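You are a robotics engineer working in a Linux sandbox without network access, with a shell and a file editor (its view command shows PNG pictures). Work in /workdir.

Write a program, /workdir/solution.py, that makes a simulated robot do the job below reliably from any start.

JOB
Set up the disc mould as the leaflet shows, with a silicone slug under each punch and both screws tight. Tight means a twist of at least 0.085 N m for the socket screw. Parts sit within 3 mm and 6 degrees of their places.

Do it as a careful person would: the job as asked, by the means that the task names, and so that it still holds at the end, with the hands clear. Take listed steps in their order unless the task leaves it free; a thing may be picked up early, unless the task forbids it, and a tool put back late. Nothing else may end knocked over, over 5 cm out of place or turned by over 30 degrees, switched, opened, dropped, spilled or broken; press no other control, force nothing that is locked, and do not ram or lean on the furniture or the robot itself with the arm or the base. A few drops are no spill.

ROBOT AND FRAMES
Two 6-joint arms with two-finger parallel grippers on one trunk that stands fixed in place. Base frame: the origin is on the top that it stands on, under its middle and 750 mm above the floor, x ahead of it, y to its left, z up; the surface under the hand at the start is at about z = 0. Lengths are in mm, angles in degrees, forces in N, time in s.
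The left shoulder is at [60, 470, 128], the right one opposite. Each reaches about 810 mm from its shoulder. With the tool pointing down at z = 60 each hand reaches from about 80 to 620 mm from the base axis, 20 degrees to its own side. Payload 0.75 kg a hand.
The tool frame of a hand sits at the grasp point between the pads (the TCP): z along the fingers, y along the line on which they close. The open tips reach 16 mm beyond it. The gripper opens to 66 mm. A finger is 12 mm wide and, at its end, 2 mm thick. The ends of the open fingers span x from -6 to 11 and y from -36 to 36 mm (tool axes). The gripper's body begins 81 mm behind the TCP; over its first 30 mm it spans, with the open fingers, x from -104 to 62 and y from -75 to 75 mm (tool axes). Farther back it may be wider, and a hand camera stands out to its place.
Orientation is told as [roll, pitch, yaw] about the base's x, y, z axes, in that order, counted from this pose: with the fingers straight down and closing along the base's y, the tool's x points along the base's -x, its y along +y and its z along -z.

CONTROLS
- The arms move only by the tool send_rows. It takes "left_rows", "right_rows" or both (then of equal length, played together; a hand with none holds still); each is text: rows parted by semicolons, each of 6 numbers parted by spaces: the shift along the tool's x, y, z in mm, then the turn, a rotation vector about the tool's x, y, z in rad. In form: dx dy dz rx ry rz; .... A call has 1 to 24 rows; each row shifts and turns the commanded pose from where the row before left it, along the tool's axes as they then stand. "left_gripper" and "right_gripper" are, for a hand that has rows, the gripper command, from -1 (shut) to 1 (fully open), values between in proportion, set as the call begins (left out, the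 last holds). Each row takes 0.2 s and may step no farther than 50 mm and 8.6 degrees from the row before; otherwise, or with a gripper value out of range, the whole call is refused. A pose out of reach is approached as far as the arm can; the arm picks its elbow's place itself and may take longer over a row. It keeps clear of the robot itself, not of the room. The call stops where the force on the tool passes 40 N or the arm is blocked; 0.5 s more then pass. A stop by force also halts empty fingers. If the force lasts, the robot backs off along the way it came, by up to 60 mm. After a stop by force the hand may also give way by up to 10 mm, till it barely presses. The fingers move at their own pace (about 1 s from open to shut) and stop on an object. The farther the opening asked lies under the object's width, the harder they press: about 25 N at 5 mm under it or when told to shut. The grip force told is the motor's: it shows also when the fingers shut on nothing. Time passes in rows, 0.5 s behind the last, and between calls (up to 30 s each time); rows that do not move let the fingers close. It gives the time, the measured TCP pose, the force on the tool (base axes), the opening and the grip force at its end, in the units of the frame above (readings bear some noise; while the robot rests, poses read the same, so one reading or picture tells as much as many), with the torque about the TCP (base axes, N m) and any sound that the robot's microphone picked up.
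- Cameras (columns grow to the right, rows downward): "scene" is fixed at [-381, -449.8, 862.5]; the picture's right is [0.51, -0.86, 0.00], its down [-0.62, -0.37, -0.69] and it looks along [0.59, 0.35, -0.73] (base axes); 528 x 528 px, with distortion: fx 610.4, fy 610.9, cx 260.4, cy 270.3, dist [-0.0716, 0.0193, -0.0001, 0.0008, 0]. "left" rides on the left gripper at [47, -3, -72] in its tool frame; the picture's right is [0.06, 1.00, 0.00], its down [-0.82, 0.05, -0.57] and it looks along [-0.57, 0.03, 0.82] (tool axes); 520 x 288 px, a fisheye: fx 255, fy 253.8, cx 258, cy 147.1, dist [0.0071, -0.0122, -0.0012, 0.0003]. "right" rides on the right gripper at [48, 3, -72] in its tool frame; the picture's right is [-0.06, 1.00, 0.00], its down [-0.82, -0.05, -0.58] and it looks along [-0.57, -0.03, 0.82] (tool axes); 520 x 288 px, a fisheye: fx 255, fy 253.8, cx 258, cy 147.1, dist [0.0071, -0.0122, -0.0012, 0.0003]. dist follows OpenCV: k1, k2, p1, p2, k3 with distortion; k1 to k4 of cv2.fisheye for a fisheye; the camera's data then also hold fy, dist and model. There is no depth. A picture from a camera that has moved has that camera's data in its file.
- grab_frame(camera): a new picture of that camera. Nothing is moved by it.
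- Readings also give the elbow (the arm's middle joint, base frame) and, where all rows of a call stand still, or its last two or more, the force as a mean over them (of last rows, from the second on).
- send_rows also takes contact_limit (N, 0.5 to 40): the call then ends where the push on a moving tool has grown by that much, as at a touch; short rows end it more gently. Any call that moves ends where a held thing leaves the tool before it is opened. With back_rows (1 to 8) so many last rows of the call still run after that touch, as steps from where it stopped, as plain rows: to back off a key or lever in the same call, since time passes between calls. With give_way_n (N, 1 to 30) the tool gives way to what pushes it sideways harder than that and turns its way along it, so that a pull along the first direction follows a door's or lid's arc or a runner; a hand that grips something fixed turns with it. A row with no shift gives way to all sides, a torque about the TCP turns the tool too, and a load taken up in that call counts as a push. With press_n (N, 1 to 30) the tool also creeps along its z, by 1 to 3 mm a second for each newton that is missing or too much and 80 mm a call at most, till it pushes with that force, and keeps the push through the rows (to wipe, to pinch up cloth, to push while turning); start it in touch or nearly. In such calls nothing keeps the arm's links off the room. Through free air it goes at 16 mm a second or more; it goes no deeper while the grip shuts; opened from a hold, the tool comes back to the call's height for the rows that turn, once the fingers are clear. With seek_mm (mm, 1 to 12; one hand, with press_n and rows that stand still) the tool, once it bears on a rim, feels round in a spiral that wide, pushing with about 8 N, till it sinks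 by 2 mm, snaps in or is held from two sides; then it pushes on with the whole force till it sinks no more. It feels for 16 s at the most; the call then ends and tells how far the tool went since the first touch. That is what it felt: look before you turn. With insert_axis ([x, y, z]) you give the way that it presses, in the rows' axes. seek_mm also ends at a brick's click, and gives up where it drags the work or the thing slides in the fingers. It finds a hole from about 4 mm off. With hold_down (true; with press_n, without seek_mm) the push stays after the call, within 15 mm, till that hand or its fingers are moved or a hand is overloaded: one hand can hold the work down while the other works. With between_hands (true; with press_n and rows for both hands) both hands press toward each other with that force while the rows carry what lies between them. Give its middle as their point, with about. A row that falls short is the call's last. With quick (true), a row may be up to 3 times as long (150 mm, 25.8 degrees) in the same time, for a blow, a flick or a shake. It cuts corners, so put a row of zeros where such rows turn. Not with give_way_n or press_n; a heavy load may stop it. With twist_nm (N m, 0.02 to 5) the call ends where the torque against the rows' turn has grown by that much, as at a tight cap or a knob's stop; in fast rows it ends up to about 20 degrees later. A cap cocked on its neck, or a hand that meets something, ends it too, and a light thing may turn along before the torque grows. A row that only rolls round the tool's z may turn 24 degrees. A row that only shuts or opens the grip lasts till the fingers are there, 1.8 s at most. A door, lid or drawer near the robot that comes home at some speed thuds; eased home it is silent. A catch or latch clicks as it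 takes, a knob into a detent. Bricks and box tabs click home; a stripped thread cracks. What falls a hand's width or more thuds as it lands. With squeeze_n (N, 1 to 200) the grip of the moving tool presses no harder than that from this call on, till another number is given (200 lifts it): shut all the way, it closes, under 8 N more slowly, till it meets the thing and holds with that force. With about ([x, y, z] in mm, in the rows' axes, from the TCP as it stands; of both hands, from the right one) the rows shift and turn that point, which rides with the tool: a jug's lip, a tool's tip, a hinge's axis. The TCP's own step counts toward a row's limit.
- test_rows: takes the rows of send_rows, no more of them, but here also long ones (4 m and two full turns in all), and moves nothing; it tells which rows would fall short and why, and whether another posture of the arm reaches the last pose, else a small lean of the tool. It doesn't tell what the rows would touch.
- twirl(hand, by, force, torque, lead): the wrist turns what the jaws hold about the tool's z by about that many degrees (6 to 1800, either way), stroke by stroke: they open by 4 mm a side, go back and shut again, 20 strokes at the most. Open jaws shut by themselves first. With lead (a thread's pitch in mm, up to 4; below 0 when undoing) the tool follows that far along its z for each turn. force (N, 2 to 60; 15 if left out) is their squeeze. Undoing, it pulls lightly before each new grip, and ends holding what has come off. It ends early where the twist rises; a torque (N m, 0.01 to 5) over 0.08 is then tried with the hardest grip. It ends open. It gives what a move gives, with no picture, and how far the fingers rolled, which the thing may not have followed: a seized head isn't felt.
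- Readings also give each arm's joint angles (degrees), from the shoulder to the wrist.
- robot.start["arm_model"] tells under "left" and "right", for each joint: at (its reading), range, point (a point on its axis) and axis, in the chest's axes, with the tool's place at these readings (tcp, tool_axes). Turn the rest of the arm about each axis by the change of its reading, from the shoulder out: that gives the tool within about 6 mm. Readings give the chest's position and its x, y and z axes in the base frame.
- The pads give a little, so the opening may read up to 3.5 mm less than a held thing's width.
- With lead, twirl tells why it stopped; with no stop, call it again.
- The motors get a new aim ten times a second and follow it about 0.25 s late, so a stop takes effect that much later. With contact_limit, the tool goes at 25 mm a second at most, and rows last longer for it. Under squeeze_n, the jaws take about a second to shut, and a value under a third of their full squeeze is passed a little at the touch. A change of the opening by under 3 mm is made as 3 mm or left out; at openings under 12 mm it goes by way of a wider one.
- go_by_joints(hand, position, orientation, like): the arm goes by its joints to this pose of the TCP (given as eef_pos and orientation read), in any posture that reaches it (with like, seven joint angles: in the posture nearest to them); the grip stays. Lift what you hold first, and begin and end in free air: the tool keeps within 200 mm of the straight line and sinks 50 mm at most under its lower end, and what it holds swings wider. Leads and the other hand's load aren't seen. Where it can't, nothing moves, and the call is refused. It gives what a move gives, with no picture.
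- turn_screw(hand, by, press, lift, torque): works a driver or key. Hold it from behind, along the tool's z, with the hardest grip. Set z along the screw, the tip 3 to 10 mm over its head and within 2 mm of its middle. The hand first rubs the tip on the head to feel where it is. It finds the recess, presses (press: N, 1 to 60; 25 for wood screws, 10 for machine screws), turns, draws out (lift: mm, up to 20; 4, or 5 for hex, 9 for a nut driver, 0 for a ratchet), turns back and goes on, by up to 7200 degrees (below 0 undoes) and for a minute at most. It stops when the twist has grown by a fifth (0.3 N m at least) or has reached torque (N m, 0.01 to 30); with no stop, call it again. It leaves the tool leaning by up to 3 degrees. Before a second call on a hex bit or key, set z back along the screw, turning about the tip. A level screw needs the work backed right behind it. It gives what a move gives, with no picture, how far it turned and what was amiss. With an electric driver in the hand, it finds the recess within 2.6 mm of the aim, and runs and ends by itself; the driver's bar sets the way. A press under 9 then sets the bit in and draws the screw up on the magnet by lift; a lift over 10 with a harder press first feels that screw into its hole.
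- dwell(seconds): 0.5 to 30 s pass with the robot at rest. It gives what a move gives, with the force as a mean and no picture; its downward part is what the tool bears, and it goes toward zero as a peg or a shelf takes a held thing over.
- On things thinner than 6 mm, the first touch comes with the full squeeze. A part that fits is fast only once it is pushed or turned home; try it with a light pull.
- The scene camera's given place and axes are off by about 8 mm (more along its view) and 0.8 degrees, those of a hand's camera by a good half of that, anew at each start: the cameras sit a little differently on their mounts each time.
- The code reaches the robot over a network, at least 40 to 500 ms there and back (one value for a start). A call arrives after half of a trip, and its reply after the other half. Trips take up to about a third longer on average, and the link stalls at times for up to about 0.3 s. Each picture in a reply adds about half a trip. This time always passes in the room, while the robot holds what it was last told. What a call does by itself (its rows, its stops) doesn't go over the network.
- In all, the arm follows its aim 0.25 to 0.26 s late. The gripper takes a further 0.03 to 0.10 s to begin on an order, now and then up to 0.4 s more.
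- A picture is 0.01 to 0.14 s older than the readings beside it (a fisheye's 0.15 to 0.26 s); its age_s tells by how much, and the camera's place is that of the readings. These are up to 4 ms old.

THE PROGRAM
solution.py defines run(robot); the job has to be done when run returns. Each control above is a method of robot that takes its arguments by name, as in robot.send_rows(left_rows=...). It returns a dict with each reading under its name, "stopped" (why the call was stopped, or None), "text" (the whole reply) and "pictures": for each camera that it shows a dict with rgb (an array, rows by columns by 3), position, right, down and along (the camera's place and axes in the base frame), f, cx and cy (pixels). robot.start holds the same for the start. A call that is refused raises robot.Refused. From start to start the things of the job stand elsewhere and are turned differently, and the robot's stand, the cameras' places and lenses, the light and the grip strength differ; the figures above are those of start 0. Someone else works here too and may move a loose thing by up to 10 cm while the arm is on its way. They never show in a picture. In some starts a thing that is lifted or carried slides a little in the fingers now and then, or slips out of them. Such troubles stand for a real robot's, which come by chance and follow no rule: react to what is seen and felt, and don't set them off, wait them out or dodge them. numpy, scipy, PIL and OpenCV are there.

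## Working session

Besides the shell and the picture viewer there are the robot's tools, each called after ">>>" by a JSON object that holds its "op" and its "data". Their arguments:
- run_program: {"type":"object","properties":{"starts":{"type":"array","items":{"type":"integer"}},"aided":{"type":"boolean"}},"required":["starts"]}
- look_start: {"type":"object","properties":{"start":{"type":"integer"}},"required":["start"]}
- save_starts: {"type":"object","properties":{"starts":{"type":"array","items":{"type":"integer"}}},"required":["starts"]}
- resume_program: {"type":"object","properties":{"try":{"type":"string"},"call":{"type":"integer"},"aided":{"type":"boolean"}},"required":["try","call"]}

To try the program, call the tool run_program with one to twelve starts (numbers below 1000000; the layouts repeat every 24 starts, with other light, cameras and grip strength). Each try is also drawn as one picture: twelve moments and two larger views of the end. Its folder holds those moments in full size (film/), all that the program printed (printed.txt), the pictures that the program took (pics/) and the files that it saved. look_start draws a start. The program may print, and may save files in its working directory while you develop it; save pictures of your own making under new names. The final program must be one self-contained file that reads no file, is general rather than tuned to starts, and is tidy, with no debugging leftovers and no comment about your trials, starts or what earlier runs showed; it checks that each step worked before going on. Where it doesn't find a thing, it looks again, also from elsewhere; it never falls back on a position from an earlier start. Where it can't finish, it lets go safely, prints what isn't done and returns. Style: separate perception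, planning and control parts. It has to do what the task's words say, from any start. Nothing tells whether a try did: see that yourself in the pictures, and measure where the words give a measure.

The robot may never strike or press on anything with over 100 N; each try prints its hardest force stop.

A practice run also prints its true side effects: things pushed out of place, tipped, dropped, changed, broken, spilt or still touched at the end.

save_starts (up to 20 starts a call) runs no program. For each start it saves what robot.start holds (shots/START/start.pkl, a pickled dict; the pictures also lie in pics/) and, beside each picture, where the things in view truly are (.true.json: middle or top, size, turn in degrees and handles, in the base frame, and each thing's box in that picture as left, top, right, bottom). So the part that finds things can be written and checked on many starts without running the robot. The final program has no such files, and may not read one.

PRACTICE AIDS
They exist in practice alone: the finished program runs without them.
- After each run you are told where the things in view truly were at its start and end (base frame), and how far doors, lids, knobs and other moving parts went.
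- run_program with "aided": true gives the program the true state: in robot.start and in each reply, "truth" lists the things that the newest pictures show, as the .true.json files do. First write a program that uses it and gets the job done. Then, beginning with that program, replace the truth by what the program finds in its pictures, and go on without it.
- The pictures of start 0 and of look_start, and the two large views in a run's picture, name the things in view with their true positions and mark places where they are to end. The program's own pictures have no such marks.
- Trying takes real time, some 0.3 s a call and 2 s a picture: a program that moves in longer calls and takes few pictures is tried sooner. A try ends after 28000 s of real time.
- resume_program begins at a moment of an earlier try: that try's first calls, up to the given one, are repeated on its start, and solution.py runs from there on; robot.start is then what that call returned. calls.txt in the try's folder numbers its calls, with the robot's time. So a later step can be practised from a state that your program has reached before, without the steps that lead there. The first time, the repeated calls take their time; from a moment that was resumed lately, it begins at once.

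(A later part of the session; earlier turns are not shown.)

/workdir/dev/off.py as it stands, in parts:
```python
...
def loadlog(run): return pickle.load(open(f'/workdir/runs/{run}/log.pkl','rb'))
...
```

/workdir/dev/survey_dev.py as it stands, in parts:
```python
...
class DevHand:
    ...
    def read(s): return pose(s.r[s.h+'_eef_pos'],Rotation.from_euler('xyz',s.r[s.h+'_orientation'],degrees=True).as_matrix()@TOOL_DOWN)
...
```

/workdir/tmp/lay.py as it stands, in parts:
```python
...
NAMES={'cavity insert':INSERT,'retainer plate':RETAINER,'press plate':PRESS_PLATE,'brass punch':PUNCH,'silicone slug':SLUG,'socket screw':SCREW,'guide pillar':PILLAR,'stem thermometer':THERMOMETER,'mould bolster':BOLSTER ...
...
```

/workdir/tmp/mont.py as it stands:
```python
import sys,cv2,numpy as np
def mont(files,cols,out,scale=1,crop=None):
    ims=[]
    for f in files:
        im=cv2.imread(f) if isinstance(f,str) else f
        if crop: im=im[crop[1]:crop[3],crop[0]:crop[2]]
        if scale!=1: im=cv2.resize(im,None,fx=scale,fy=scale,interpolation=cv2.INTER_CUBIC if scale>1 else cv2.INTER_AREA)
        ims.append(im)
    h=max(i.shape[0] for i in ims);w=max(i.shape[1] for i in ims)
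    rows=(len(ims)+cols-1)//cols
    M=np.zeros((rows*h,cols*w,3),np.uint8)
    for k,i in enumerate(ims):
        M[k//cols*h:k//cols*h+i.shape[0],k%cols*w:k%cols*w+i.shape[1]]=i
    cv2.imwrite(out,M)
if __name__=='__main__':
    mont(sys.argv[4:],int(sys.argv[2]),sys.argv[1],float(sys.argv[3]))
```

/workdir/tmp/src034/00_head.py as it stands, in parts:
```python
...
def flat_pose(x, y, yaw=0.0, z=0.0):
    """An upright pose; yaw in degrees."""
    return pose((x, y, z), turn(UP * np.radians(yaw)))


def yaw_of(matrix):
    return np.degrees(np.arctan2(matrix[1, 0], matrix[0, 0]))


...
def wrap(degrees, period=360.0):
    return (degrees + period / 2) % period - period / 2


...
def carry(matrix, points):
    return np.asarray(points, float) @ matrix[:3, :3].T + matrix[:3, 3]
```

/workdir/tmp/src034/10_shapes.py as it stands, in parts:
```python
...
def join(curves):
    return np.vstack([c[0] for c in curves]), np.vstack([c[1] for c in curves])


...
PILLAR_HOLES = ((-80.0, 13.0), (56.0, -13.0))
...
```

```bash
cd /workdir; cat src/70_job.py src/90_run.py src/30_kin.py src/32_plan.py
```

```text
# ======================================================================================================
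# The job
# ======================================================================================================

SEATS = ([Seat(INSERT, place, 28.0, 10.0) for place in POCKETS[::-1]]
         + [Seat(RETAINER, PLATE_MIDDLE, 49.6, 28.0)]
         + [Seat(SCREW, place, 40.0, 26.0) for place in SCREW_HOLES]
         + [Seat(SLUG, place, 49.6, 30.3, fall=14.5) for place in POCKETS]
         + [Seat(PUNCH, place, 49.6, 41.2) for place in POCKETS]
         + [Seat(PILLAR, place, 40.0, 10.0) for place in PILLAR_HOLES]
         + [Seat(PRESS_PLATE, PLATE_MIDDLE, 89.3, 68.0)]
         + [Seat(THERMOMETER, THERMOMETER_HOLE, 28.0, 10.0)])


@dataclass(frozen=True)
class Step:
    action: str
    seat: Seat = None

    def __str__(self):
        if self.seat is None:
            return f"{self.action} the bench"
        return f"{self.action} the {self.seat.shape.name} at {self.seat.place}"


def leaflet_steps():
    """The steps in the leaflet's order. Both screws are started before either is tightened."""
    steps, screws = [Step("survey")], [seat for seat in SEATS if seat.shape is SCREW]
    for seat in SEATS:
        steps += [Step("set in", seat)] + [Step("start", seat)] * (seat in screws)
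        if seat is screws[-1]:
            steps += [Step("tighten", screw) for screw in screws[::-1]]
    return steps


class Job:
    """Works through the steps, and recovers from their troubles."""

    ATTEMPTS = 10

    def __init__(self, robot):
        self.bench = Bench(Calibration({side: Arm(side) for side in SIDES}))
        self.hands = Hands(robot, self.bench)
        self.scout, self.fitter = Scout(self.hands, robot.start), Fitter(self.hands)
        self.members = {}
        self.done = set()

    @property
    def open_steps(self):
        return [step for step in leaflet_steps() if step not in self.done]

    def set_in(self, seat):
        """Gets a part into its seat and sees that it is home. A part that was lost there is looked for first."""
        fitter, felt = self.fitter, False
        if not self.hands.carrier and not fitter.was_at_seat:
            self.fetch(seat)
        if self.hands.carrier:
            felt = fitter.set_in(seat)
        home, cocked = (True, None) if felt and seat.shape is SCREW else self.scout.inspect(seat, felt)
        fitter.was_at_seat = cocked is not None
        if cocked:
            fitter.take(seat, [cocked], look=False)
        if not home:
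            raise Trouble(f"the {seat.shape.name} is not home")
        self.members[seat] = Thing(seat.shape, seat.at(seat.home))
        self.bench.mould.members.append(self.members[seat])

    def fetch(self, seat):
        try:
            self.scout.provide(seat.shape, sum(other.shape is seat.shape and other not in self.members for other in SEATS))
        except Absent:
            self.fitter.was_at_seat = True
            raise
        self.fitter.take(seat, self.bench.spares(seat.shape))

    def doubt(self, seat):
        """Takes back that a seat is filled, until a look shows it to be."""
        self.bench.mould.members.remove(self.members.pop(seat))
        self.done -= {step for step in self.done if step.seat is seat}
        self.fitter.was_at_seat = True
        self.bench.missed_at = self.bench.mould.place

    def do(self, step):
        if step.action == "survey":
            self.scout.survey()
        elif step.action == "set in":
            self.set_in(step.seat)
        elif step.action == "start":
            self.fitter.start_screw(self.members[step.seat])
        elif not self.fitter.tighten(self.members[step.seat]):
            print(f"Not confirmed: the screw at {step.seat.place} is down, but the fingers slip before its twist is felt.")
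        self.done.add(step)

    def recover(self, step, trouble):
        self.hands.withdraw()
        if isinstance(trouble, MouldMoved):
            self.scout.search_mould()
        if isinstance(trouble, Askew) and self.hands.carrier:
            self.fitter.put_down(step.seat)
        if isinstance(trouble, NoSlug):
            self.doubt(next(seat for seat in SEATS if seat.shape is SLUG and seat.place == step.seat.place))
        if isinstance(trouble, Absent) and step.action == "start":
            self.doubt(step.seat)

    def work(self):
        failures, trouble = Counter(), None
        while self.open_steps:
            step = self.open_steps[0]
            note('==', step, 'recover' if trouble else '')  #DEV
            checkpoint(self, step, trouble)  #DEV
            try:
                if trouble:
                    self.recover(step, trouble)
                else:
                    self.do(step)
                trouble = None
            except Trouble as error:
                note('TROUBLE', type(error).__name__, error)  #DEV
                trouble = error
                failures[step] += 1
                if failures[step] >= self.ATTEMPTS:
                    raise

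    def stand_down(self):
        """Puts down what a hand still holds, and takes the hands clear."""
        for _ in range(3):
            try:
                self.hands.withdraw()
                if self.hands.carrier:
                    self.fitter.put_down(self.open_steps[0].seat)
                self.hands.park()
                return
            except Trouble as trouble:
                print(f"While taking the hands clear: {trouble}.")
        if self.hands.carrier and self.hands.carrier is self.hands.at_work:
            Probe(self.hands.carrier).sink(0)
            self.fitter.let_go()


def run(robot):
    job = Job(robot)
    try:
        job.work()
    except Trouble as trouble:
        print(f"Stopped: {trouble}.")
    try:
        job.stand_down()
    except Trouble as trouble:
        print(f"The hands are not clear: {trouble}.")
    print("Not done: " + "; ".join(map(str, job.open_steps)) + "." if job.open_steps else "The mould is set up.")


# ======================================================================================================
# Planning: kinematics
# ======================================================================================================

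SIDES = ("left", "right")
WAIST, SHOULDER, ELBOW, FOREARM, PITCH, ROLL = np.eye(6)


class Arm:
    """Kinematics of one arm. Joints, in degrees: waist, shoulder, elbow, forearm roll, wrist pitch, wrist roll."""

    UPPER = np.array([59.55, 0.0, 300.0])
    FOREARM = 300.0
    HAND = 199.7
    LOW = np.array([-170.0, -100.0, 22.0, -100.0, 12.0, -171.0])
    HIGH = np.array([170.0, 66.0, 165.0, 100.0, 122.0, 171.0])

    def __init__(self, side):
        self.sign = 1 if side == "right" else -1
        self.shoulder = np.array([60.0, -470.0 * self.sign, 128.0])

    def chain(self, joints):
        """The joints' axes, a point on each, and the tool's pose."""
        s = self.sign
        local_axes = ((0, 0, s), (0, 1, 0), (0, 1, 0), (s, 0, 0), (0, 1, 0), (s, 0, 0))
        links = ((0, 0, 0), self.UPPER, (self.FOREARM, 0, 0), (0, 0, 0), (0, 0, 0), (self.HAND, 0, 0))
        rotation, point, axes, points = np.eye(3), self.shoulder, [], []
        for angle, axis, link in zip(np.radians(joints - np.array([0, 0, 90, 0, 0, 0])), local_axes, links):
            axes.append(rotation @ axis)
            points.append(point)
            rotation = rotation @ turn(np.multiply(axis, angle))
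            point = point + rotation @ link
        return np.array(axes), np.array(points), pose(point, rotation @ turn((0, np.pi / 2, 0)))

    def tool(self, joints):
        return self.chain(joints)[2]

    def jacobian(self, joints, point=None):
        """Shift of a point on the tool and turn of the tool, per degree of each joint."""
        axes, points, tool = self.chain(joints)
        point = tool[:3, 3] if point is None else point
        return np.radians(np.vstack([np.cross(axes, point - points).T, axes.T]))

    def joints(self, tool):
        """Joints for a tool pose, with the elbow up and the wrist bent down; stretched where out of reach."""
        wrist = tool[:3, 3] - self.HAND * tool[:3, 2] - self.shoulder
        azimuth = np.arctan2(wrist[1], wrist[0])
        upper, span = norm(self.UPPER), norm(wrist)
        at_shoulder = np.arccos(np.clip((upper ** 2 + span ** 2 - self.FOREARM ** 2) / (2 * upper * span), -1, 1))
        at_elbow = np.arccos(np.clip((upper ** 2 + self.FOREARM ** 2 - span ** 2) / (2 * upper * self.FOREARM), -1, 1))
        crank = np.arctan2(self.UPPER[0], self.UPPER[2])
        shoulder = np.pi / 2 - np.arcsin(wrist[2] / span) - at_shoulder - crank
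        elbow = np.pi - at_elbow + crank
        forearm = turn(UP * azimuth) @ turn((0, shoulder + elbow - np.pi / 2, 0))
        m = forearm.T @ tool[:3, :3] @ turn((0, -np.pi / 2, 0))
        wrist_joints = (self.sign * np.arctan2(m[1, 0], -m[2, 0]), np.arccos(np.clip(m[0, 0], -1, 1)),
                        self.sign * np.arctan2(m[0, 1], m[0, 2]))
        return np.degrees(np.r_[self.sign * azimuth, shoulder, elbow, wrist_joints])

    def margin(self, joints):
        """Degrees to the nearest joint limit."""
        return min((joints - self.LOW).min(), (self.HIGH - joints).min())

    def overhang(self, joints):
        """How far the top of the upper arm leans out behind the shoulder, away from the bench's middle."""
        return -self.UPPER[2] * np.sin(np.radians(joints[1])) * np.sin(np.radians(joints[0]))

    def between(self, start, end, pace=38.0):
        """Joints on the way from start to end, near enough to each other for one row each, slower at both ends."""
        samples = [self.tool(start + (end - start) * share) for share in np.linspace(0, 1, 5)]
        gaps = np.array([pose_gap(a, b) for a, b in zip(samples, samples[1:])])
        count = int(4 * max(norm(gaps[:, :3], axis=1).max(), 290 * norm(gaps[:, 3:], axis=1).max()) / pace) + 1
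        shares = np.r_[0.4, np.arange(1, count), count - 0.4, count] / count
        return [start + (end - start) * share for share in shares]


def tool_at(place, heading, lean=0.0):
    """The tool's pose with its camera facing this way, and its fingers leaning forward; in degrees."""
    return pose(place, turn(UP * np.radians(heading)) @ turn((0, -np.radians(lean), 0)) @ TOOL_DOWN)


def steering(slopes, shift, yaw=None):
    """The turns of waist, shoulder and one wrist joint that make a small shift; with the roll, also a small yaw."""
    axes, roll = ([0, 1, 2], []) if yaw is None else ([0, 1, 2, 5], [5])
    joints = max(([0, 1, wrist, *roll] for wrist in (3, 4)), key=lambda set_: abs(np.linalg.det(slopes[np.ix_(axes, set_)])))
    turns = np.zeros(6)
    turns[joints] = np.linalg.solve(slopes[np.ix_(axes, joints)], np.r_[shift, 0, 0, yaw or 0][axes])
    return turns


# ======================================================================================================
# Planning: clearances and paths
# ======================================================================================================

# Balls (x, y, z, radius) that cover the gripper, in the tool's frame; a finger's y counts from the half opening.
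FINGER_BALLS = np.array([(0.5, 1, 14.5, 1.8), (6.5, 1, 14.5, 1.8), (-1, 2.5, 8, 3), (7, 2.5, 8, 3), (-3, 4.5, 0, 4.5),
                         (7, 4.5, 0, 4.5), (-5, 7, -10, 7), (8, 7, -10, 7), (-9, 11, -25, 11), (8, 11, -25, 11),
                         (-12, 13, -45, 16), (12, 13, -45, 16), (0, 13, -62, 20)], float)
BODY_BALLS = np.array([(0, y, -85, 26) for y in (-62, -31, 0, 31, 62)]
                      + [(x, y, z, 30) for x, z in ((-95, -117), (-68, -122)) for y in (-10, 10)]
                      + [(-35, 0, -115, 32), (48, 0, -82, 19), (0, 0, -120, 40), (0, 0, -160, 40), (0, 0, -200, 42)], float)
LINK_RADIUS = 38.0
MOST_OVERHANG = {"left": 150.0, "right": 48.0}


class Space:
    """The room that one hand has among obstacles, with its fingers so far open and perhaps a thing in them."""

    def __init__(self, side, obstacles, opening, held=None):
        self.side, self.arm = side, Arm(side)
        self.obstacles = [*obstacles, *MAST, ARM_FEET[side]]
        fingers = FINGER_BALLS + (0, opening / 2, 0, 0)
        self.balls = np.vstack([fingers, fingers * (1, -1, 1, 1), BODY_BALLS])
        if held is not None:
            skin = carry(held.pose, held.shape.skin())
            self.balls = np.vstack([self.balls, np.c_[skin, np.full(len(skin), 4.0)]])

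    def clearance(self, postures):
        """For each posture, the least gap to anything. Past a joint limit it is below zero."""
        centres, limits = [], []
        for joints in postures:
            _, points, tool = self.arm.chain(joints)
            forearm = points[2] + np.linspace(0, 0.85, 6)[:, None] * (points[4] - points[2])
            centres.append(np.vstack([carry(tool, self.balls[:, :3]), forearm]))
            limits.append(min(5 * self.arm.margin(joints), MOST_OVERHANG[self.side] - self.arm.overhang(joints)))
        centres, radii = np.array(centres), np.r_[self.balls[:, 3], np.full(6, LINK_RADIUS)]
        gaps = centres[..., 2] + np.where(radii > 10, 0, 6)
        flat = centres.reshape(-1, 3)
        for thing in self.obstacles:
            gaps = np.minimum(gaps, thing.shape.distance(carry(inv(thing.pose), flat)).reshape(gaps.shape))
        limits = np.array(limits)
        return np.minimum((gaps - radii).min(1), np.where(limits < 0, limits, np.inf))

    def postures(self, tools):
        """Joints for tool poses, and their clearances; out of reach they are far below zero."""
        postures = [self.arm.joints(tool) for tool in tools]
        reached = [norm(pose_gap(self.arm.tool(joints), tool)[:3]) < 0.5 for joints, tool in zip(postures, tools)]
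        return np.array(postures), np.where(reached, self.clearance(postures), -100.0)

    def passable(self, start, end, slack):
        """Whether the way keeps its distance; near its ends, as much as these ends have will do."""
        count = int(np.abs((end - start) / (3, 3, 3, 8, 6, 10)).max()) + 3
        gaps = self.clearance(np.linspace(start, end, count))
        steps = np.arange(count)
        return np.all(gaps >= np.minimum(slack, np.minimum(gaps[0] + 2 * steps, gaps[-1] + 2 * steps[::-1]) - 1.5))

    def stations(self, start, end):
        """Postures that a path from start to end may go by, the shortest detours first."""
        over = [self.arm.joints(shifted(self.arm.tool(joints), shift + UP * rise))
                for joints in (start, (start + end) / 2, end) for rise in (35, 80, 130)
                for shift in [0 * UP, *ring(0, 0, 0, 0.8 * rise, 6)[0]]]
        high = [np.array([waist, shoulder, elbow, 0, pitch, roll])
                for waist in (start[0], (start[0] + end[0]) / 2, end[0], 40, 65)
                for shoulder, elbow, pitch in ((-8, 100, 105), (-8, 85, 110), (5, 85, 100))
                for roll in (start[5], (start[5] + end[5]) / 2, end[5])]
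        options = np.array(over + high)
        options = options[self.clearance(options) > 20]
        return sorted(options, key=lambda via: effort(start, via) + effort(via, end))

    def path(self, start, end):
        """Stations in joint space after the start."""
        for slack in (20.0, 8.0):
            if self.passable(start, end, slack):
                return [end]
            stations = self.stations(start, end)
            outward, inward = [], []
            for via in stations:
                leaves, arrives = self.passable(start, via, slack), self.passable(via, end, slack)
                if leaves and arrives:
                    return [via, end]
                outward += [via] * bool(leaves)
                inward += [via] * bool(arrives)
            for first, second in sorted(itertools.product(outward[:12], inward[:12]), key=lambda pair: effort(*pair)):
                if self.passable(first, second, slack):
                    return [first, second, end]
        raise Trouble(f"the {self.side} arm finds no free way")


def effort(start, end):
    return norm((end - start) * (1, 1, 1, 0.4, 0.5, 0.15))
```

```bash
cd /workdir; cat src/34_grasp.py
```

```text
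# ======================================================================================================
# Planning: grasps, strokes and views
# ======================================================================================================

@dataclass(frozen=True)
class Handling:
    """How a kind of part is taken. A lean is the fingers' angle against the part's axis, in degrees."""
    side: str              # the hand that is tried first
    grip: float            # how high over the part's foot the pads hold it
    depth: float           # how far the fingertips reach past that
    leans: tuple           # the least and the greatest lean with which it can be set in
    best_lean: float = 0.0
    slack: float = 8.0     # how much wider than the part the fingers open to let go


HANDLING = {
    INSERT: Handling("left", 29.0, 5.0, (-24, 24)),
    RETAINER: Handling("left", 7.5, 4.0, (-24, 24)),
    PRESS_PLATE: Handling("left", 7.5, 4.0, (-24, 24)),
    SCREW: Handling("right", 22.5, 4.0, (-48, 32), slack=16.0),
    SLUG: Handling("right", 8.5, 2.0, (-8, 8)),
    PUNCH: Handling("right", 20.0, 5.0, (-24, 32), best_lean=8.0),
    PILLAR: Handling("right", 58.0, 5.0, (-48, 32)),
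    THERMOMETER: Handling("right", 41.0, 6.0, (-48, 32), best_lean=16.0),
}
WIDEST_OPENING, OPENING_ROOMS = 66.0, (18.0, 9.0)
HOVER, LIFT = 26.0, 42.0
MOST_LEAN = 52.5
SCREW_HOME, SCREW_PITCH, SCREW_GRIP, TURNING_OPENING = 20.0, 1.0, 22.8, 20.0


@dataclass(frozen=True)
class Seat:
    """A part's place in the bolster's frame, with the heights of its foot at the hole's rim and at home."""
    shape: object
    place: tuple
    rim: float
    home: float
    fall: float = 0.0   # how far above home the fingers have to let go

    def at(self, height):
        return flat_pose(*self.place, 0, height)

    def opens_in(self, member):
        """Whether the hole's rim lies in the top of this member of the mould."""
        rim = carry(inv(member.pose), [(*self.place, self.rim)])
        return abs(rim[0, 2] - member.shape.height) < 1 and member.shape.distance(rim)[0] < 1


def sides_for(shape):
    return sorted(SIDES, key=lambda side: side != HANDLING[shape].side)


def depth_of(shape, lean):
    return max(HANDLING[shape].depth, 4.0 * (abs(lean) > 20))


def grip_on(shape, lean):
    """The tool's pose on a part, in the part's frame, and the part's width between the fingers."""
    height = HANDLING[shape].grip if abs(lean) < 60 else np.mean(max(shape.steps)[1:])
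    if isinstance(shape, Block):
        width = shape.width
    else:
        width = 2 * max(radius for radius, low, high in shape.steps if low <= height <= high)
    return tool_at(UP * height, 0, lean) @ pose(UP * depth_of(shape, lean) - PINCH), width


def lean_of(tool_part):
    return np.degrees(np.arctan2(-tool_part[0, 2], -tool_part[2, 2]))


def overhang(shape, tool_part):
    """How far a part reaches up between the fingers."""
    return PINCH[2] - carry(tool_part, shape.skin())[:, 2].min()


def lies(tilt):
    return 45 < tilt < 135


def spins_of(shape, tilt=0.0):
    """The turns about its own axis at which a part that rests at this tilt can be gripped."""
    if isinstance(shape, Block):
        return 0, 180
    return [half + aside for half in (0, 180) for aside in (0, -12, 12, -24, 24)] if lies(tilt) else range(0, 360, 15)


def tilts_of(shape):
    """The tilts at which a part can be put down, the most upright first."""
    return shape.rests if shape in RACKED else (0, *shape.rests)


@dataclass(frozen=True)
class Grasp:
    part: Thing
    side: str
    lean: float
    spin: float
    opening: float

    def frame(self, part_pose):
        """The part's pose, turned about its axis so that the fingers close along its y."""
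        return part_pose @ flat_pose(0, 0, self.spin)

    def tool(self, part_pose):
        """The tool's pose, raised where the fingertips would meet the bench."""
        tool = self.frame(part_pose) @ grip_on(self.part.shape, self.lean)[0]
        lowest = carry(tool, np.vstack(Fingers(self.opening).both([Fingers.TIP_NEAR, Fingers.TIP_FAR])))[:, 2].min()
        return shifted(tool, UP * max(min(part_pose[2, 3], 0) + 0.6 - lowest, 0))

    def shallowness(self, part_pose):
        """What it costs that the bench keeps the fingertips from closing around the part's middle."""
        nominal = self.frame(part_pose) @ grip_on(self.part.shape, self.lean)[0]
        _, aside, lost = carry(inv(self.tool(part_pose)) @ nominal, PINCH) - PINCH
        return np.inf if lost > depth_of(self.part.shape, self.lean) - 0.5 else 4 * abs(aside) + lost ** 2

    def resembles(self, other):
        return (self.part is other.part and self.side == other.side and abs(self.lean - other.lean) < 10
                and abs(wrap(self.spin - other.spin)) < 35)


def raised(tool, rises):
    return [shifted(tool, UP * rise) for rise in rises]


def drawn_back(tool, distance):
    return tool @ pose(-UP * distance)


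def strain(space, tools):
    """How ill a tool pose, and the ones near it that follow, suit the arm; infinite where they will not do."""
    if 180 - tilt_of(tools[0]) > MOST_LEAN or space.arm.margin(space.arm.joints(tools[0])) < 0:
        return np.inf
    postures, gaps = space.postures(tools)
    if gaps.min() < 0.5 or np.abs(postures - postures[0]).max() > 60:
        return np.inf
    _, _, elbow, forearm, pitch, roll = postures[0]
    return (20 / (gaps.min() + 1) + (forearm / 25) ** 2 + abs(roll) / 70 + (max(50 - elbow, 0) / 12) ** 2
            + (max(40 - pitch, 0) / 12) ** 2 + 4 / (1 + min(space.arm.margin(joints) for joints in postures)))


def plan_seating(bench, side, seat, tool_part, width):
    """The strain and the spin of the easiest way to hold a part, which has this pose in the hand, into its seat."""
    handling = HANDLING[seat.shape]
    if not handling.leans[0] - 6 < lean_of(tool_part) < handling.leans[1] + 6:
        return np.inf, None
    space = Space(side, bench.things(), min(width + handling.slack, WIDEST_OPENING))
    depth, goal = seat.rim - seat.home - seat.fall, bench.mould.pose @ seat.at(seat.home + seat.fall)
    return min((strain(space, raised(goal @ flat_pose(0, 0, spin) @ inv(tool_part), (0, depth + 8, depth + HOVER))), spin)
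               for spin in spins_of(seat.shape))


def free_spots(bench, arm, shape):
    """Places on the bench that have room for a part and suit the arm, the best first."""
    spots = np.array([(x, y, 8.0) for x in range(40, 341, 20) for y in range(-360, 361, 20) if np.hypot(x, y) > 140])
    room = np.min([thing.shape.distance(carry(inv(thing.pose), spots))
                   for thing in (*bench.things(), *bench.keys, *MAST)], axis=0)
    costs = (3 * np.maximum(np.abs(norm((arm.shoulder - spots)[:, :2], axis=1) - 345) - 35, 0)
             + 0.1 * norm(spots - bench.mould.place, axis=1)
             - 3 * np.minimum(room, shape.height / 2 + 50 + 50 * isinstance(shape, Block)))
    return spots[np.argsort(costs)[:60:4]]


def rests_at(bench, side, held, spot, tilt):
    """The strains and the poses with which a held part can be put down at a spot, the easiest first."""
    obstacles, opening = bench.things() + bench.keys, min(held.width + HANDLING[held.shape].slack, WIDEST_OPENING)
    empty, loaded = Space(side, obstacles, opening), Space(side, obstacles, opening, held)
    options = []
    for yaw, spin in itertools.product(range(0, 360, 15), (0, 180) if lies(tilt) else [0]):
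        rest = resting(held.shape, spot, yaw, tilt) @ flat_pose(0, 0, spin)
        cost = strain(empty, [rest @ inv(held.pose)])
        if np.isfinite(cost):
            options.append((cost + strain(loaded, raised(rest @ inv(held.pose), (8, HOVER + 8))), rest))
    return sorted((option for option in options if np.isfinite(option[0])), key=first_of)


class Route:
    """Plans how a part gets to its seat: by one grasp if that will do, else by being put down better in between.

    The goal of a grasp is the seat (None), or the tilt at which the part is to be put down.
    """

    def __init__(self, bench, seat, failed=()):
        self.bench, self.seat, self.shape, self.failed = bench, seat, seat.shape, failed
        self.handling = HANDLING[seat.shape]
        self.goals = (None, *tilts_of(seat.shape))
        self.known_costs = {}

    def seating_costs(self, side):
        least, greatest = self.handling.leans
        for lean in range(least, greatest + 1, 8):
            part_tool, width = grip_on(self.shape, lean)
            yield (abs(lean - self.handling.best_lean) / 6
                   + plan_seating(self.bench, side, self.seat, inv(part_tool), width)[0]), lean

    def resting_costs(self, side, tilt):
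        spots = free_spots(self.bench, Arm(side), self.shape)[:2]
        for lean in range(-176, 177, 8):
            if abs(abs(lean) - tilt) < (MOST_LEAN - 4 if self.shape.rests else 41):
                part_tool, width = grip_on(self.shape, lean)
                held = Held(self.shape, inv(part_tool), inv(part_tool), width)
                costs = [cost for spot in spots for cost, _ in rests_at(self.bench, side, held, spot, tilt)]
                yield abs(abs(lean) - tilt) / 12 + min(costs, default=np.inf) / 2, lean

    def lean_costs(self, side, goal):
        """How ill the leans suit a goal, the best first."""
        if (side, goal) not in self.known_costs:
            self.known_costs[side, goal] = sorted(self.seating_costs(side) if goal is None
                                                  else self.resting_costs(side, goal))
        return self.known_costs[side, goal]

    def easiest_grasp(self, parts, side, goal, obstacles, room):
        best = (np.inf, None)
        for (cost, lean), part in itertools.product(self.lean_costs(side, goal), parts):
            if cost >= best[0]:
                break
            part_pose, (part_tool, width) = self.bench.pose_of(part), grip_on(self.shape, lean)
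            opening, back = min(width + room, WIDEST_OPENING), overhang(self.shape, inv(part_tool)) + HOVER
            space = Space(side, self.bench.things(without=part) + obstacles, opening)
            for spin in spins_of(self.shape, tilt_of(part_pose)):
                grasp = Grasp(part, side, lean, spin, opening)
                tool = grasp.tool(part_pose)
                way = raised(tool, (0, LIFT / 2, LIFT)) + [drawn_back(tool, 12), drawn_back(tool, back)]
                total = (cost + grasp.shallowness(part_pose) + 30 * sum(map(grasp.resembles, self.failed))
                         + strain(space, way))
                best = min(best, (total, grasp), key=first_of)
        return best

    def best_grasp(self, parts, goals, obstacles, room):
        """The strain and the grasp for the first of these goals that can be reached."""
        for goal, side in itertools.product(goals, sides_for(self.shape)):
            cost, grasp = self.easiest_grasp(parts, side, goal, obstacles, room)
            if grasp:
                return cost, grasp
        return np.inf, None

    def grasp(self, parts):
        """The best grasp on any of these parts. It has room around the fingers and keeps off the hex key, if it can."""
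        for obstacles, room in itertools.product((self.bench.keys, []), OPENING_ROOMS):
            _, grasp = self.best_grasp(parts, self.goals, obstacles, room)
            if grasp:
                return grasp
        raise Trouble(f"no grasp suits the {self.shape.name}")

    def rest(self, side, held):
        """A pose in which to put down the held part: as upright as may be, and so that the next grasp gets further."""
        for tilt in tilts_of(self.shape):
            further, any_rest = self.goals[:self.goals.index(tilt)], None
            for spot in free_spots(self.bench, Arm(side), self.shape):
                rests = rests_at(self.bench, side, held, spot, tilt)
                options = [(cost / 2 + self.best_grasp([Thing(self.shape, rest)], further, self.bench.keys,
                                                       OPENING_ROOMS[0])[0], rest)
                           for cost, rest in (rests if lies(tilt) or isinstance(self.shape, Block) else rests[:1])]
                cost, rest = min(options, key=first_of, default=(np.inf, None))
                if np.isfinite(cost):
                    return rest
                any_rest = rest if any_rest is None else any_rest
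            if any_rest is not None:
                return any_rest
        raise Trouble(f"there is no place to put the {self.shape.name} down")


def turning_pose(foot, heading):
    """The tool's pose with the fingertips around the head of a screw whose foot is here."""
    return tool_at(foot + UP * SCREW_GRIP, heading) @ pose(-PINCH)


def plan_strokes(obstacles, foot):
    """The arm, and the first and the last heading, of the longest clockwise stroke around a screw."""
    options = []
    for side in SIDES:
        space = Space(side, obstacles, TURNING_OPENING)
        reach = (foot - space.arm.shoulder)[:2]
        headings = np.degrees(np.arctan2(reach[1], reach[0])) + np.arange(-150.0, 151.0, 10.0)
        postures, low = space.postures([turning_pose(foot + 3 * UP, heading) for heading in headings])
        _, high = space.postures([turning_pose(foot + HOVER * UP, heading) for heading in headings])
        for free, run in itertools.groupby(range(len(headings)), lambda k: low[k] > 3.0 and high[k] > 8):
            run = list(run)
            if free and len(run) > 8:
                spare = max(1, (len(run) - 25) // 2)
                first, last = headings[run[-1 - spare]], headings[run[spare]]
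                options.append((first - last - 8 * max(60 - postures[0][2], 0) - norm(reach) / 10, side, first, last))
    if not options:
        raise Trouble("there is no room to turn the screw")
    return max(options)[1:]


PARK = np.array([35.0, -8.0, 100.0, 0.0, 112.0, 0.0])
NEAR_VIEW, FAR_VIEW = np.array([0, -8, 105, 0, 112, 0.0]), np.array([0, 6, 83, 0, 103, 0.0])
SURVEY = {"left": [NEAR_VIEW + WAIST * waist for waist in (35, 62, 87, 112)]
          + [FAR_VIEW + WAIST * waist for waist in (96, 81, 66, 51)],
          "right": [NEAR_VIEW + WAIST * waist for waist in (10, 35, 65, 95)]
          + [FAR_VIEW + WAIST * waist for waist in (90, 74, 58, 42)]}


def bearing_to(arm, place):
    return np.degrees(np.arctan2(place[1] - arm.shoulder[1], place[0] - arm.shoulder[0]))


def views_of(arm, place):
    """Yields, for one side after another, tool poses that show a place on the bench from near by."""
    for aside in (0, -55, 50, -110, 100, 25, -25):
        heading = bearing_to(arm, place) + aside * arm.sign
        ahead = flat_pose(0, 0, heading)[:3, 0]
        yield [tool_at(place * (1, 1, 0) - back * ahead + height * UP, heading, lean)
               for back, height, lean in ((45, 125, 0), (15, 125, -12), (75, 120, 16), (-15, 135, -24), (40, 175, 0))]


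def views_over(arm, point):
    """Tool poses that show a point of the mould from close by: from above, and from both sides."""
    return [tool_at(point + UP * 42, bearing_to(arm, point) + aside, lean) @ pose((0, shift, 0) - PINCH)
            for aside, lean, shift in ((0, -6, 0), (0, 0, 48), (0, 0, -48), (70, -4, 0))]
```

```bash
cd /workdir; cat src/26_bench.py
```

```text
# ======================================================================================================
# Perception: what lies where
# ======================================================================================================

HELD_SPREAD = spread((0.7, 0.3, 0.5), (0.8, 2.0, 1))
SLID_SPREAD = spread((3.0, 0.5, 4.0), (2, 8, 3))
SLIDES = [step_pose((x, 0, z, 0, np.radians(pivot), 0)) for x in (-4, 0, 4) for z in (-3, 0, 3, 7) for pivot in (-10, 0, 10)]
COCKINGS = [pose()] + [pose(rotation=turn(axis)) for axis in ring(0, 0, 0, np.radians(9), 5)[0]]


@dataclass(eq=False)
class Holder(Thing):
    """The mould or the rack, with what stands in it. Members are in its frame, and the first is its own body."""
    members: list

    @property
    def whole(self):
        return Stack(tuple(self.members))


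@dataclass(eq=False)
class Held(Thing):
    """A thing in the tool's frame. Fits start from its anchor, so that their errors do not add up."""
    anchor: np.ndarray
    width: float


def upright(matrix, level=None):
    return flat_pose(*matrix[:2, 3], yaw_of(matrix), matrix[2, 3] if level is None else level)


def within(picture, camera, thing):
    """The share of a thing's top that lies in the picture, and not too far off."""
    points = carry(inv(camera) @ thing.pose, thing.shape.face())
    return np.mean(picture.shows(picture.project(points)) & (norm(points, axis=1) < 420))


def shows_ring_in_bore(picture, camera_insert, radius, height):
    """How clearly a picture shows a ring that lies down in an insert's bore, from 0 to 1."""
    eye, (points, tangents) = inv(camera_insert)[:3, 3], ring(0, 0, height, radius, 48)
    at_mouth = points + (eye - points) * (INSERT.height - height) / (eye[2] - height)
    seen = (norm(at_mouth[:, :2], axis=1) < INSERT.bore - 1) & picture.shows(picture.project(carry(camera_insert, points)))
    if seen.sum() < 8:
        return 0.0
    pixels, normals = pixels_and_normals(picture, camera_insert, points[seen], tangents[seen])
    offsets, strength = picture.edges_across(pixels, normals, 3)
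    return (strength * np.exp(-0.5 * offsets ** 2)).max(1).mean()


class Bench:
    """The things on the bench, as the pictures have shown them."""

    def __init__(self, calibration):
        self.calibration = calibration
        self.mould = self.rack = self.leaflet = None
        self.keys = []
        self.slots = [Thing(shape, pose((x, 0, z))) for shape, x, z in RACK_SLOTS]
        self.racked = [Thing(RACK, pose()), *self.slots]
        self.loose = []
        self.mirages = []
        self.searched = defaultdict(list)
        self.missed_at = None

    def things(self, without=None):
        """Everything that is known, in the base frame."""
        joined = [Thing(member.shape, holder.pose @ member.pose) for holder in (self.mould, self.rack) if holder
                  for member in holder.members if without not in (holder, member)]
        return joined + [thing for thing in (*self.loose, self.leaflet) if thing and thing is not without]

    def blockers(self, camera, without=None):
        return [thing.seen_from(camera) for thing in (*self.things(without), *MAST)]

    def pose_of(self, part):
        return at_rest(part.shape, self.rack.pose @ part.pose if part in self.racked else part.pose)

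    def spares(self, shape):
        return [part for part in self.loose + (self.racked if self.rack else []) if part.shape is shape]

    def forget(self, part):
        for known in (self.racked, self.loose):
            if part in known:
                known.remove(part)

    def refute(self, part):
        """Forgets a part that a close look has not borne out. What is refuted twice is not believed again."""
        self.mirages.append(Thing(part.shape, self.pose_of(part)))
        self.missed_at = self.mirages[-1].middle
        self.forget(part)

    def is_mirage(self, thing):
        return sum(old.shape is thing.shape and old.fallen == thing.fallen and norm(old.middle - thing.middle) < 10
                   for old in self.mirages) > 1

    def fits_of(self, thing, pictures):
        """For each picture that should show a thing, its fit there."""
        pairs = []
        for picture in pictures:
            camera = self.calibration.camera(picture)
            if within(picture, camera, thing) > 0.4:
                blockers = self.blockers(camera, thing)
                fit = fit_resting(picture, camera, thing, spread((4, 4, 2), (0.6, 0.6, 2)), star(4, 3),
                                  COARSE[1:], blockers, thing.whole if isinstance(thing, Holder) else None)
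                if not looks_like(picture, thing.shape, fit.pose, blockers):
                    fit.score = min(fit.score, 0.3)
                pairs += [(picture, fit)] * bool(fit.seen > 0.3)
        return pairs

    def candidates(self, shape, pictures, least_support=0.04):
        """Unknown things of one shape that stand on the mat, those that most pictures agree on first."""
        found, others = [], [*self.things(), *MAST]
        for picture in pictures:
            camera = self.calibration.camera(picture)
            for fit in find_loose(picture, camera, shape, others):
                seen = on_bench(shape, camera @ fit.pose)
                found += ([Holder(RACK, seen @ flat_pose(0, 0, half), self.racked) for half in (0, 180)] if shape is RACK
                          else [Thing(shape, seen)])
        distinct = [a for k, a in enumerate(found) if not self.is_mirage(a)
                    and not any(norm(pose_gap(a.pose, b.pose) * (1, 1, 1, 9, 9, 9)) < 5 for b in found[:k])]
        support = {thing: sum(fit.seen ** 2 * (fit.score - 0.5) for _, fit in self.fits_of(thing, pictures))
                   for thing in distinct}
        ranked = []
        for thing in sorted(distinct, key=lambda thing: -support[thing]):
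            apart = max(18, shape.height / 2)
            if support[thing] > least_support and all(norm(thing.middle - other.middle) > apart for other in ranked):
                ranked.append(thing)
        note('cands', shape.name, [(t.middle[:2].round().tolist(), round(tilt_of(t.pose)), round(yaw_of(t.pose)), round(float(support[t]), 2)) for t in ranked])  #DEV
        return ranked

    def learn_from(self, thing, pictures):
        """Calibrates the arms on a flat thing."""
        for picture, fit in self.fits_of(thing, pictures):
            if fit.score > (0.6 if thing is self.rack else 0.75) and fit.seen > 0.45:
                self.calibration.add(picture, fit, thing)

    def find_mould(self, pictures):
        """Finds the bolster with arms that are not calibrated yet, and takes a first calibration from it."""
        sightings = [(picture, fit) for picture in pictures
                     for fit in find_loose(picture, self.calibration.camera(picture), BOLSTER, list(MAST), rough=True)]
        sightings.sort(key=lambda pair: -pair[1].seen * (pair[1].score - 0.65))
        mould, chosen = None, {}
        for picture, fit in sightings:
            seen = upright(self.calibration.camera(picture) @ fit.pose, 0.0)
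            note('bolster', picture.side, '%.2f %.2f' % (fit.score, fit.seen), seen[:2, 3], round(yaw_of(seen)))  #DEV
            mould = mould or Holder(BOLSTER, seen, [Thing(BOLSTER, pose())])
            if abs(wrap(yaw_of(seen) - yaw_of(mould.pose))) < 15 and norm(seen[:3, 3] - mould.place) < 70:
                chosen.setdefault(picture.side, (picture, fit))
        if len(chosen) < len(self.calibration.arms):
            return False
        self.mould = mould
        for picture, fit in chosen.values():
            self.calibration.add(picture, fit, mould)
        return True

    def find_mould_again(self, pictures):
        """Finds the mould, with all that is in it, by its uppermost plate."""
        plate = [member for member in self.mould.members if isinstance(member.shape, Block)][-1]
        best = (0.08, None)
        for picture in pictures:
            camera = self.calibration.camera(picture)
            for guess in Overhead(picture, camera, plate.place[2] + plate.shape.height, 2.5).matches(plate.shape, 2):
                for half in (0, 180):
                    fit = fit_shape(picture, self.mould.whole, inv(camera) @ guess @ flat_pose(0, 0, half) @ inv(plate.pose),
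                                    spread((4, 4, 2), (0.6, 0.6, 3)), COARSE[1:])
                    best = max(best, (fit.seen * (fit.score - 0.6), camera @ fit.pose), key=first_of)
        if best[1] is not None:
            self.mould.pose = upright(best[1], 0.0)
        return best[1] is not None

    def find_leaflet(self, pictures):
        self.leaflet = None
        self.leaflet = fit_leaflet(np.vstack([paper_rim(p, self.calibration.camera(p), self.things()) for p in pictures]))

    def find_rack(self, pictures):
        """Looks for the rack, unless the pictures bear out its known place or do not show that."""
        if self.rack is None or max((fit.score for _, fit in self.fits_of(self.rack, pictures)), default=1) < 0.55:
            self.rack = None
            self.rack = next(iter(self.candidates(RACK, pictures)), None)

    def find_in_rack(self, shape, pictures):
        """Looks into the rack's slots for this shape that are thought to be empty."""
        self.find_rack(pictures)
        for slot in self.slots:
            if self.rack and slot.shape is shape and slot not in self.racked:
                self.racked.append(slot)
                part = Thing(shape, self.pose_of(slot))
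                seen = [self.see_spare(picture, slot) is not None for picture in pictures
                        if within(picture, self.calibration.camera(picture), part) > 0.9]
                if self.is_mirage(part) or sum(seen) <= len(seen) / 2:
                    self.racked.remove(slot)

    def find_spares(self, shape, count, pictures, **options):
        """Makes up the known parts of a shape to this count, as far as the pictures show more."""
        missing = count - len(self.spares(shape))
        if missing > 0:
            self.loose += self.candidates(shape, pictures, **options)[:missing]

    def views(self, pictures, more):
        """Pictures as views of the base frame, in which the known things and some more are blockers."""
        cameras = [self.calibration.camera(picture) for picture in pictures]
        return [View(picture, camera, self.blockers(camera) + [thing.seen_from(camera) for thing in more])
                for picture, camera in zip(pictures, cameras)]

    def suspects(self, shape, pictures):
        """Places at which a part of this shape may have come to rest, those that were searched least often first."""
        more = [*self.keys, *ARM_FEET.values()]
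        views = self.views(pictures, more)
        middle = np.mean([view.camera[:2, 3] for view in views], axis=0)
        places = [thing.middle for thing in self.candidates(shape, pictures, 0.2)]
        places += Search(views, shape, [*self.things(), *MAST, *more]).places(
            np.maximum(middle - 330, BENCH_LOW), np.minimum(middle + 330, BENCH_HIGH), 8)
        note('suspects', shape.name, np.round(places).tolist())  #DEV
        return sorted(places, key=lambda place: sum(norm((place - old)[:2]) < 45 for old in self.searched[shape]))

    def find_near(self, shape, place, pictures):
        """Looks for an unknown part of this shape, in any pose, in close pictures of a place."""
        self.searched[shape].append(place)
        keys = self.keys if shape is SCREW else []
        part = len(pictures) > 1 and find_astray(self.views(pictures, keys), shape, place, [*self.things(), *MAST, *keys])
        note('near', shape.name, place.round(), len(pictures), part and (part.middle, round(tilt_of(part.pose))))  #DEV
        if part and not self.is_mirage(part):
            self.loose.append(part)

    def find_key(self, pictures):
        self.keys = [Thing(KEY_ROOM, stand.pose) for stand in self.candidates(KEY_STAND, pictures)[:1]]

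    def see_holder(self, picture, holder, blockers=(), guess=None):
        """The pose at which a picture shows the mould or the rack; None if it is not near its place.

        Its known place follows if it has been pushed.
        """
        camera = self.calibration.camera(picture)
        guess = inv(camera) @ (holder.pose if guess is None else guess)
        fit = fit_around(picture, holder.whole, guess, spread((2, 2, 2.5), (0.35, 0.35, 0.5)),
                         [pose(UP * z) for z in (0, -3, 3)], COARSE[2:], blockers)
        if fit.score < 0.6 and fit.seen > 0.12:
            fit = fit_around(picture, holder.whole, guess, spread((5, 5, 2.5), (0.35, 0.35, 2.5)), star(7), COARSE, blockers)
        note('  group %s %.2f %.2f' % (holder.shape.name, fit.score, fit.seen), step_of(inv(guess) @ fit.pose) * DEG)  #DEV
        if fit.score < 0.55 or fit.seen < 0.12:
            return None
        seen = camera @ fit.pose
        if norm(pose_gap(seen, holder.pose) * (1, 1, 0, 0, 0, 80)) > 2.5:
            holder.pose = upright(seen, 0.0)
        return seen

    def see_member(self, picture, mould, member, blockers=(), rise=0.0, cocked=False):
        """The fit, in the mould's frame, of a part that is in it. It may stand higher by up to rise, or be cocked."""
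        camera_mould = inv(self.calibration.camera(picture)) @ mould
        others = [*blockers, *(Thing(m.shape, camera_mould @ m.pose) for m in self.mould.members if m is not member)]
        tilt = 5.0 if cocked else 0.05 + rise / 12
        covariance = spread((1.5, 1.5, rise / 3) if cocked else (0.4, 0.4, 0.2 + rise / 3), (tilt, tilt, 0.5))
        offsets = [pose(UP * z) @ cocking for z in np.arange(0, rise + 1, 3) for cocking in (COCKINGS if cocked else [pose()])]
        fit = fit_around(picture, member.shape, camera_mould @ member.pose, covariance, offsets, FINE[1:], others)
        if rise and not has_its_colour(picture, member.shape, fit.pose, others):
            fit.score = min(fit.score, 0.3)
        fit.pose = inv(camera_mould) @ fit.pose
        return fit

    def see_slug(self, picture, mould, slug):
        """Above zero if a picture shows the top of a slug down in its insert, below zero if it shows the bare bottom."""
        insert = min((m for m in self.mould.members if m.shape is INSERT), key=lambda m: norm(m.place - slug.place))
        camera_insert = inv(self.calibration.camera(picture)) @ mould @ self.see_member(picture, mould, insert).pose
        eye = inv(camera_insert)[:3, 3] - UP * INSERT.height
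        if norm(eye[:2]) > 0.5 * eye[2]:
            return 0.0
        return (shows_ring_in_bore(picture, camera_insert, SLUG_TOP_RADIUS, BORE_BOTTOM + SLUG_THICKNESS)
                - shows_ring_in_bore(picture, camera_insert, INSERT.bore, BORE_BOTTOM))

    def see_mould_with(self, picture, member):
        """The mould's pose in a picture, whether this part is in it or not; None if it is not near its place."""
        filled = self.see_holder(picture, Holder(BOLSTER, self.mould.pose, self.mould.members + [member]))
        return self.see_holder(picture, self.mould) if filled is None else filled

    def judge(self, picture, mould, member, expected):
        """1 if a picture shows a part at home in the mould, -1 if it shows that it is not, and else 0."""
        if member.shape is SLUG:
            evidence = self.see_slug(picture, mould, member)
            note('  judge slug %.2f' % evidence)  #DEV
            return int(evidence > 0.1) - int(evidence < -0.15)
        fit = self.see_member(picture, mould, member, rise=5.0)
        off = abs(fit.pose[2, 3] - member.place[2])
        note('  judge %.2f %.2f' % (fit.score, fit.seen), pose_gap(fit.pose, member.pose) * DEG)  #DEV
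        if fit.seen < 0.25:
            return 0
        return int(fit.score > (0.55 if expected else 0.68) and off < 3) - int(fit.score < 0.52 or off > 4)

    def see_spare(self, picture, part, guess=None):
        """Where a picture shows a part that is still to be set in; None if it is not near its place or the guess."""
        camera, reach = self.calibration.camera(picture), 6.0 if guess is None else 2.0
        if guess is None and part in self.racked:
            rack = self.see_holder(picture, self.rack)
            if rack is not None:
                guess, reach = at_rest(part.shape, rack @ part.pose), 2.0
        thing = Thing(part.shape, self.pose_of(part) if guess is None else guess)
        blockers, flat = self.blockers(camera, part), isinstance(part.shape, Block)
        fit = fit_resting(picture, camera, thing, spread((reach, reach, 2 if flat else 0.3), (0.3, 0.3, 3)), star(reach),
                          COARSE if reach > 3 else FINE, blockers)
        note('  spare %s %.2f %.2f' % (part.shape.name, fit.score, fit.seen), pose_gap(camera @ fit.pose, thing.pose) * DEG)  #DEV
        coloured = any(test(picture, part.shape, fit.pose, blockers) for test in (has_its_colour, is_not_mat))
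        return at_rest(part.shape, camera @ fit.pose) if fit.score > 0.5 and coloured else None

    def see_held(self, picture, held):
        """Updates a held part's pose in the tool's frame. Returns the fit's score.

        A part slides out of the fingers far more readily than into them, so it takes less to believe that.
        """
        mount = self.calibration.mount(picture.side)
        guess, pinch = inv(mount) @ held.anchor, inv(held.anchor) @ pose(PINCH)

        def merit(slid):
            outward = step_of(inv(guess @ pinch) @ slid.pose @ pinch)[2] > 2.2
            return slid.score - (0.35 if not outward else 0.2 if held.shape is SLUG else 0.08)

        fit = fit_shape(picture, held.shape, guess, spread_in(pinch, HELD_SPREAD), FINE[1:])
        slid = max((fit_shape(picture, held.shape, guess, spread_in(pinch, SLID_SPREAD),
                              start=guess @ pinch @ slide @ inv(pinch)) for slide in SLIDES), key=merit)
        note('  held %.2f %.2f' % (fit.score, fit.seen), step_of(inv(pinch) @ inv(guess) @ fit.pose @ pinch) * DEG, 'slid %.2f' % slid.score, step_of(inv(pinch) @ inv(guess) @ slid.pose @ pinch) * DEG, picture.opening, 'ADOPT' * int(merit(slid) > fit.score))  #DEV
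        if merit(slid) > fit.score:
            fit, held.anchor = slid, mount @ slid.pose
        held.pose = mount @ fit.pose
        return fit.score
```

```bash
cd /workdir; cat dev/off.py; cat tmp/ed.py; cat > tmp/fin.py <<'E'
exec(open('/workdir/dev/off.py').read())
for run in sorted(sum((glob.glob('/workdir/runs/%s_start*'%a) for a in sys.argv[1:]),[]),key=lambda r:int(r.split('start')[1])):
    d=loadlog(run.split('/')[-1]);last={};out=[]
    for e in d['log']:
        if e['kind']=='pic':
            T=e['truth'] or []
            b=[t for t in T if t['name']=='mould bolster']
            if b: B=flat_pose(*b[0]['centre'][:2],b[0]['yaw'])
            for t in T:
                if t['name'] in NAMES and t['name']!='mould bolster' and 'B' in dir():
                    p=carry(inv(B),t['centre'])
                    if abs(p[0])<100 and abs(p[1])<30:
                        last[t['name'],int(round(p[0]/36))if t['name'] not in('press plate','retainer plate') else 0]=(p,t['tilt'],wrap(t['yaw']-yaw_of(B),180),t['foot_top_z'])
    s=run.split('/')[-1][4:]
    for nm in('press plate','retainer plate'):
        if (nm,0) in last: p,t,y,z=last[nm,0];s+=' %s (%.1f %.1f) y%d'%(nm[:3],p[0]+12,p[1],y)
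    s+=' pil '+' '.join('(%.1f %.1f t%d)'%(*(v[0][:2]-min(PILLAR_HOLES,key=lambda h:norm(h-v[0][:2]))),v[1]) for k,v in last.items() if k[0]=='guide pillar')
    s+=' z '+' '.join('%s%d'%(k[0].split()[1][:2],v[3][0]) for k,v in sorted(last.items()))
    print(s)
E
python tmp/fin.py 031 034
```

```text
"""offline helpers on top of the src modules"""
import glob,pickle,sys,time
sys.path.insert(0,'/workdir/tmp')
from mont import mont
for f in sorted(glob.glob('/workdir/src/[0-4]*.py')): exec(compile(open(f).read(),f,'exec'))
np.set_printoptions(precision=2,suppress=True,linewidth=200)
def loadlog(run): return pickle.load(open(f'/workdir/runs/{run}/log.pkl','rb'))
def readpose(r,h): return pose(r[h+'_eef_pos'],Rotation.from_euler('xyz',r[h+'_orientation'],degrees=True).as_matrix()@TOOL_DOWN)
ARMS={h:Arm(h) for h in('left','right')}
def mkpic(e):
    h=e['h'];p=Picture(e['pic'],h,ARMS[h].joints(readpose(e['r'],h)),e['r'][h+'_finger_gap']);p.raw=e['pic']['rgb'];p.tag=e['tag'];return p
def nominal(d,h):
    p=d['start']['pictures'][h];return inv(readpose(d['start'],h))@pose(p['position'],Rotation.from_matrix(np.c_[p['right'],p['down'],p['along']]).as_matrix())
def canvas(p,s=2): return cv2.resize(p.raw[...,::-1].copy(),None,fx=s,fy=s,interpolation=cv2.INTER_CUBIC)
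def dots(im,px,s=2,col=(0,255,255)):
    for u in px: cv2.circle(im,(int((u[0]+.5)*s),int((u[1]+.5)*s)),0 if s<4 else 1,col,-1)
    return im
def overlay(p,shape,cp,s=2,im=None,col=(0,255,255),blockers=()):
    return dots(canvas(p,s) if im is None else im,visible_edges(p,shape,cp,blockers)[1],s,col)
def crop(p,cp,shape,half=45,s=4,draw=True,blockers=()):
    c=p.project(carry(cp,[[0,0,shape.height*.7]]))[0];im=overlay(p,shape,cp,s,blockers=blockers) if draw else canvas(p,s)
    return cv2.getRectSubPix(im,(2*half*s,2*half*s),(float(c[0]*s),float(c[1]*s)))
def alltruth(d):
    T={}
    for t in d['start']['truth']+[t for e in d['log'] for t in (e.get('truth') or [])]: T[(t['name'],tuple(t['centre']))]=t
    return list(T.values())
def tpose(t): return flat_pose(t['centre'][0],t['centre'][1],t['yaw'],t['foot_top_z'][0])
def loadrun(run):
    d=loadlog(run);cal=Calibration(ARMS)
    if 'cal' in d: cal.errors,cal.mounts=d['cal']
    pics=[mkpic(e) for e in d['log'] if e['kind']=='pic']
    for p,e in zip(pics,[e for e in d['log'] if e['kind']=='pic']):
        p.n=e.get('n');p.truth=e.get('truth')
        if p.side in cal.mounts:p.mask_fingers(cal.mount(p.side))
    return d,cal,pics
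def load6(run):
    d=loadlog(run);cal=Calibration(ARMS);c,lm=pickle.load(open(f'/workdir/tmp/cal_{run}.pkl','rb'))
    for h in c:cal.errors[h],cal.mounts[h]=c[h]
    pics=[mkpic(e) for e in d['log'] if e['kind']=='pic']
    for p in pics:p.mask_fingers(cal.mount(p.side))
    return d,cal,pics,lm
def rect(p,C,o,ax,ay,xr,yr,s=2,grid=50):
    X,Y=np.meshgrid(np.arange(xr[0],xr[1],1/s),np.arange(yr[1],yr[0],-1/s));W=np.array(o)+X[...,None]*np.array(ax)+Y[...,None]*np.array(ay)
    px=p.project(carry(inv(C),W));im=cv2.remap(p.raw[...,::-1].copy(),px[...,0].astype('f'),px[...,1].astype('f'),1)
    if grid:
        for x in range(-1000,1000,grid):
            for y in range(-1000,1000,grid):
                u,v=int((x-xr[0])*s),int((yr[1]-y)*s)
                if 0<=u<im.shape[1] and 0<=v<im.shape[0]:cv2.circle(im,(u,v),2 if x and y else 3,(0,255,255) if x and y else (0,0,255),-1)
    return im
def sub(p,*pairs):
    s=open(p).read()
    for a,b in pairs:
        assert s.count(a)==1,(p,a,s.count(a))
        s=s.replace(a,b)
    open(p,'w').write(s)
def cut(p,a,b,new=''):
    s=open(p).read();i=s.index(a);j=s.index(b,i) if b else len(s);open(p,'w').write(s[:i]+new+s[j:])Traceback (most recent call last):
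  File "/workdir/tmp/fin.py", line 10, in <module>
    if t['name'] in NAMES and t['name']!='mould bolster' and 'B' in dir():
                    ^^^^^
NameError: name 'NAMES' is not defined
```

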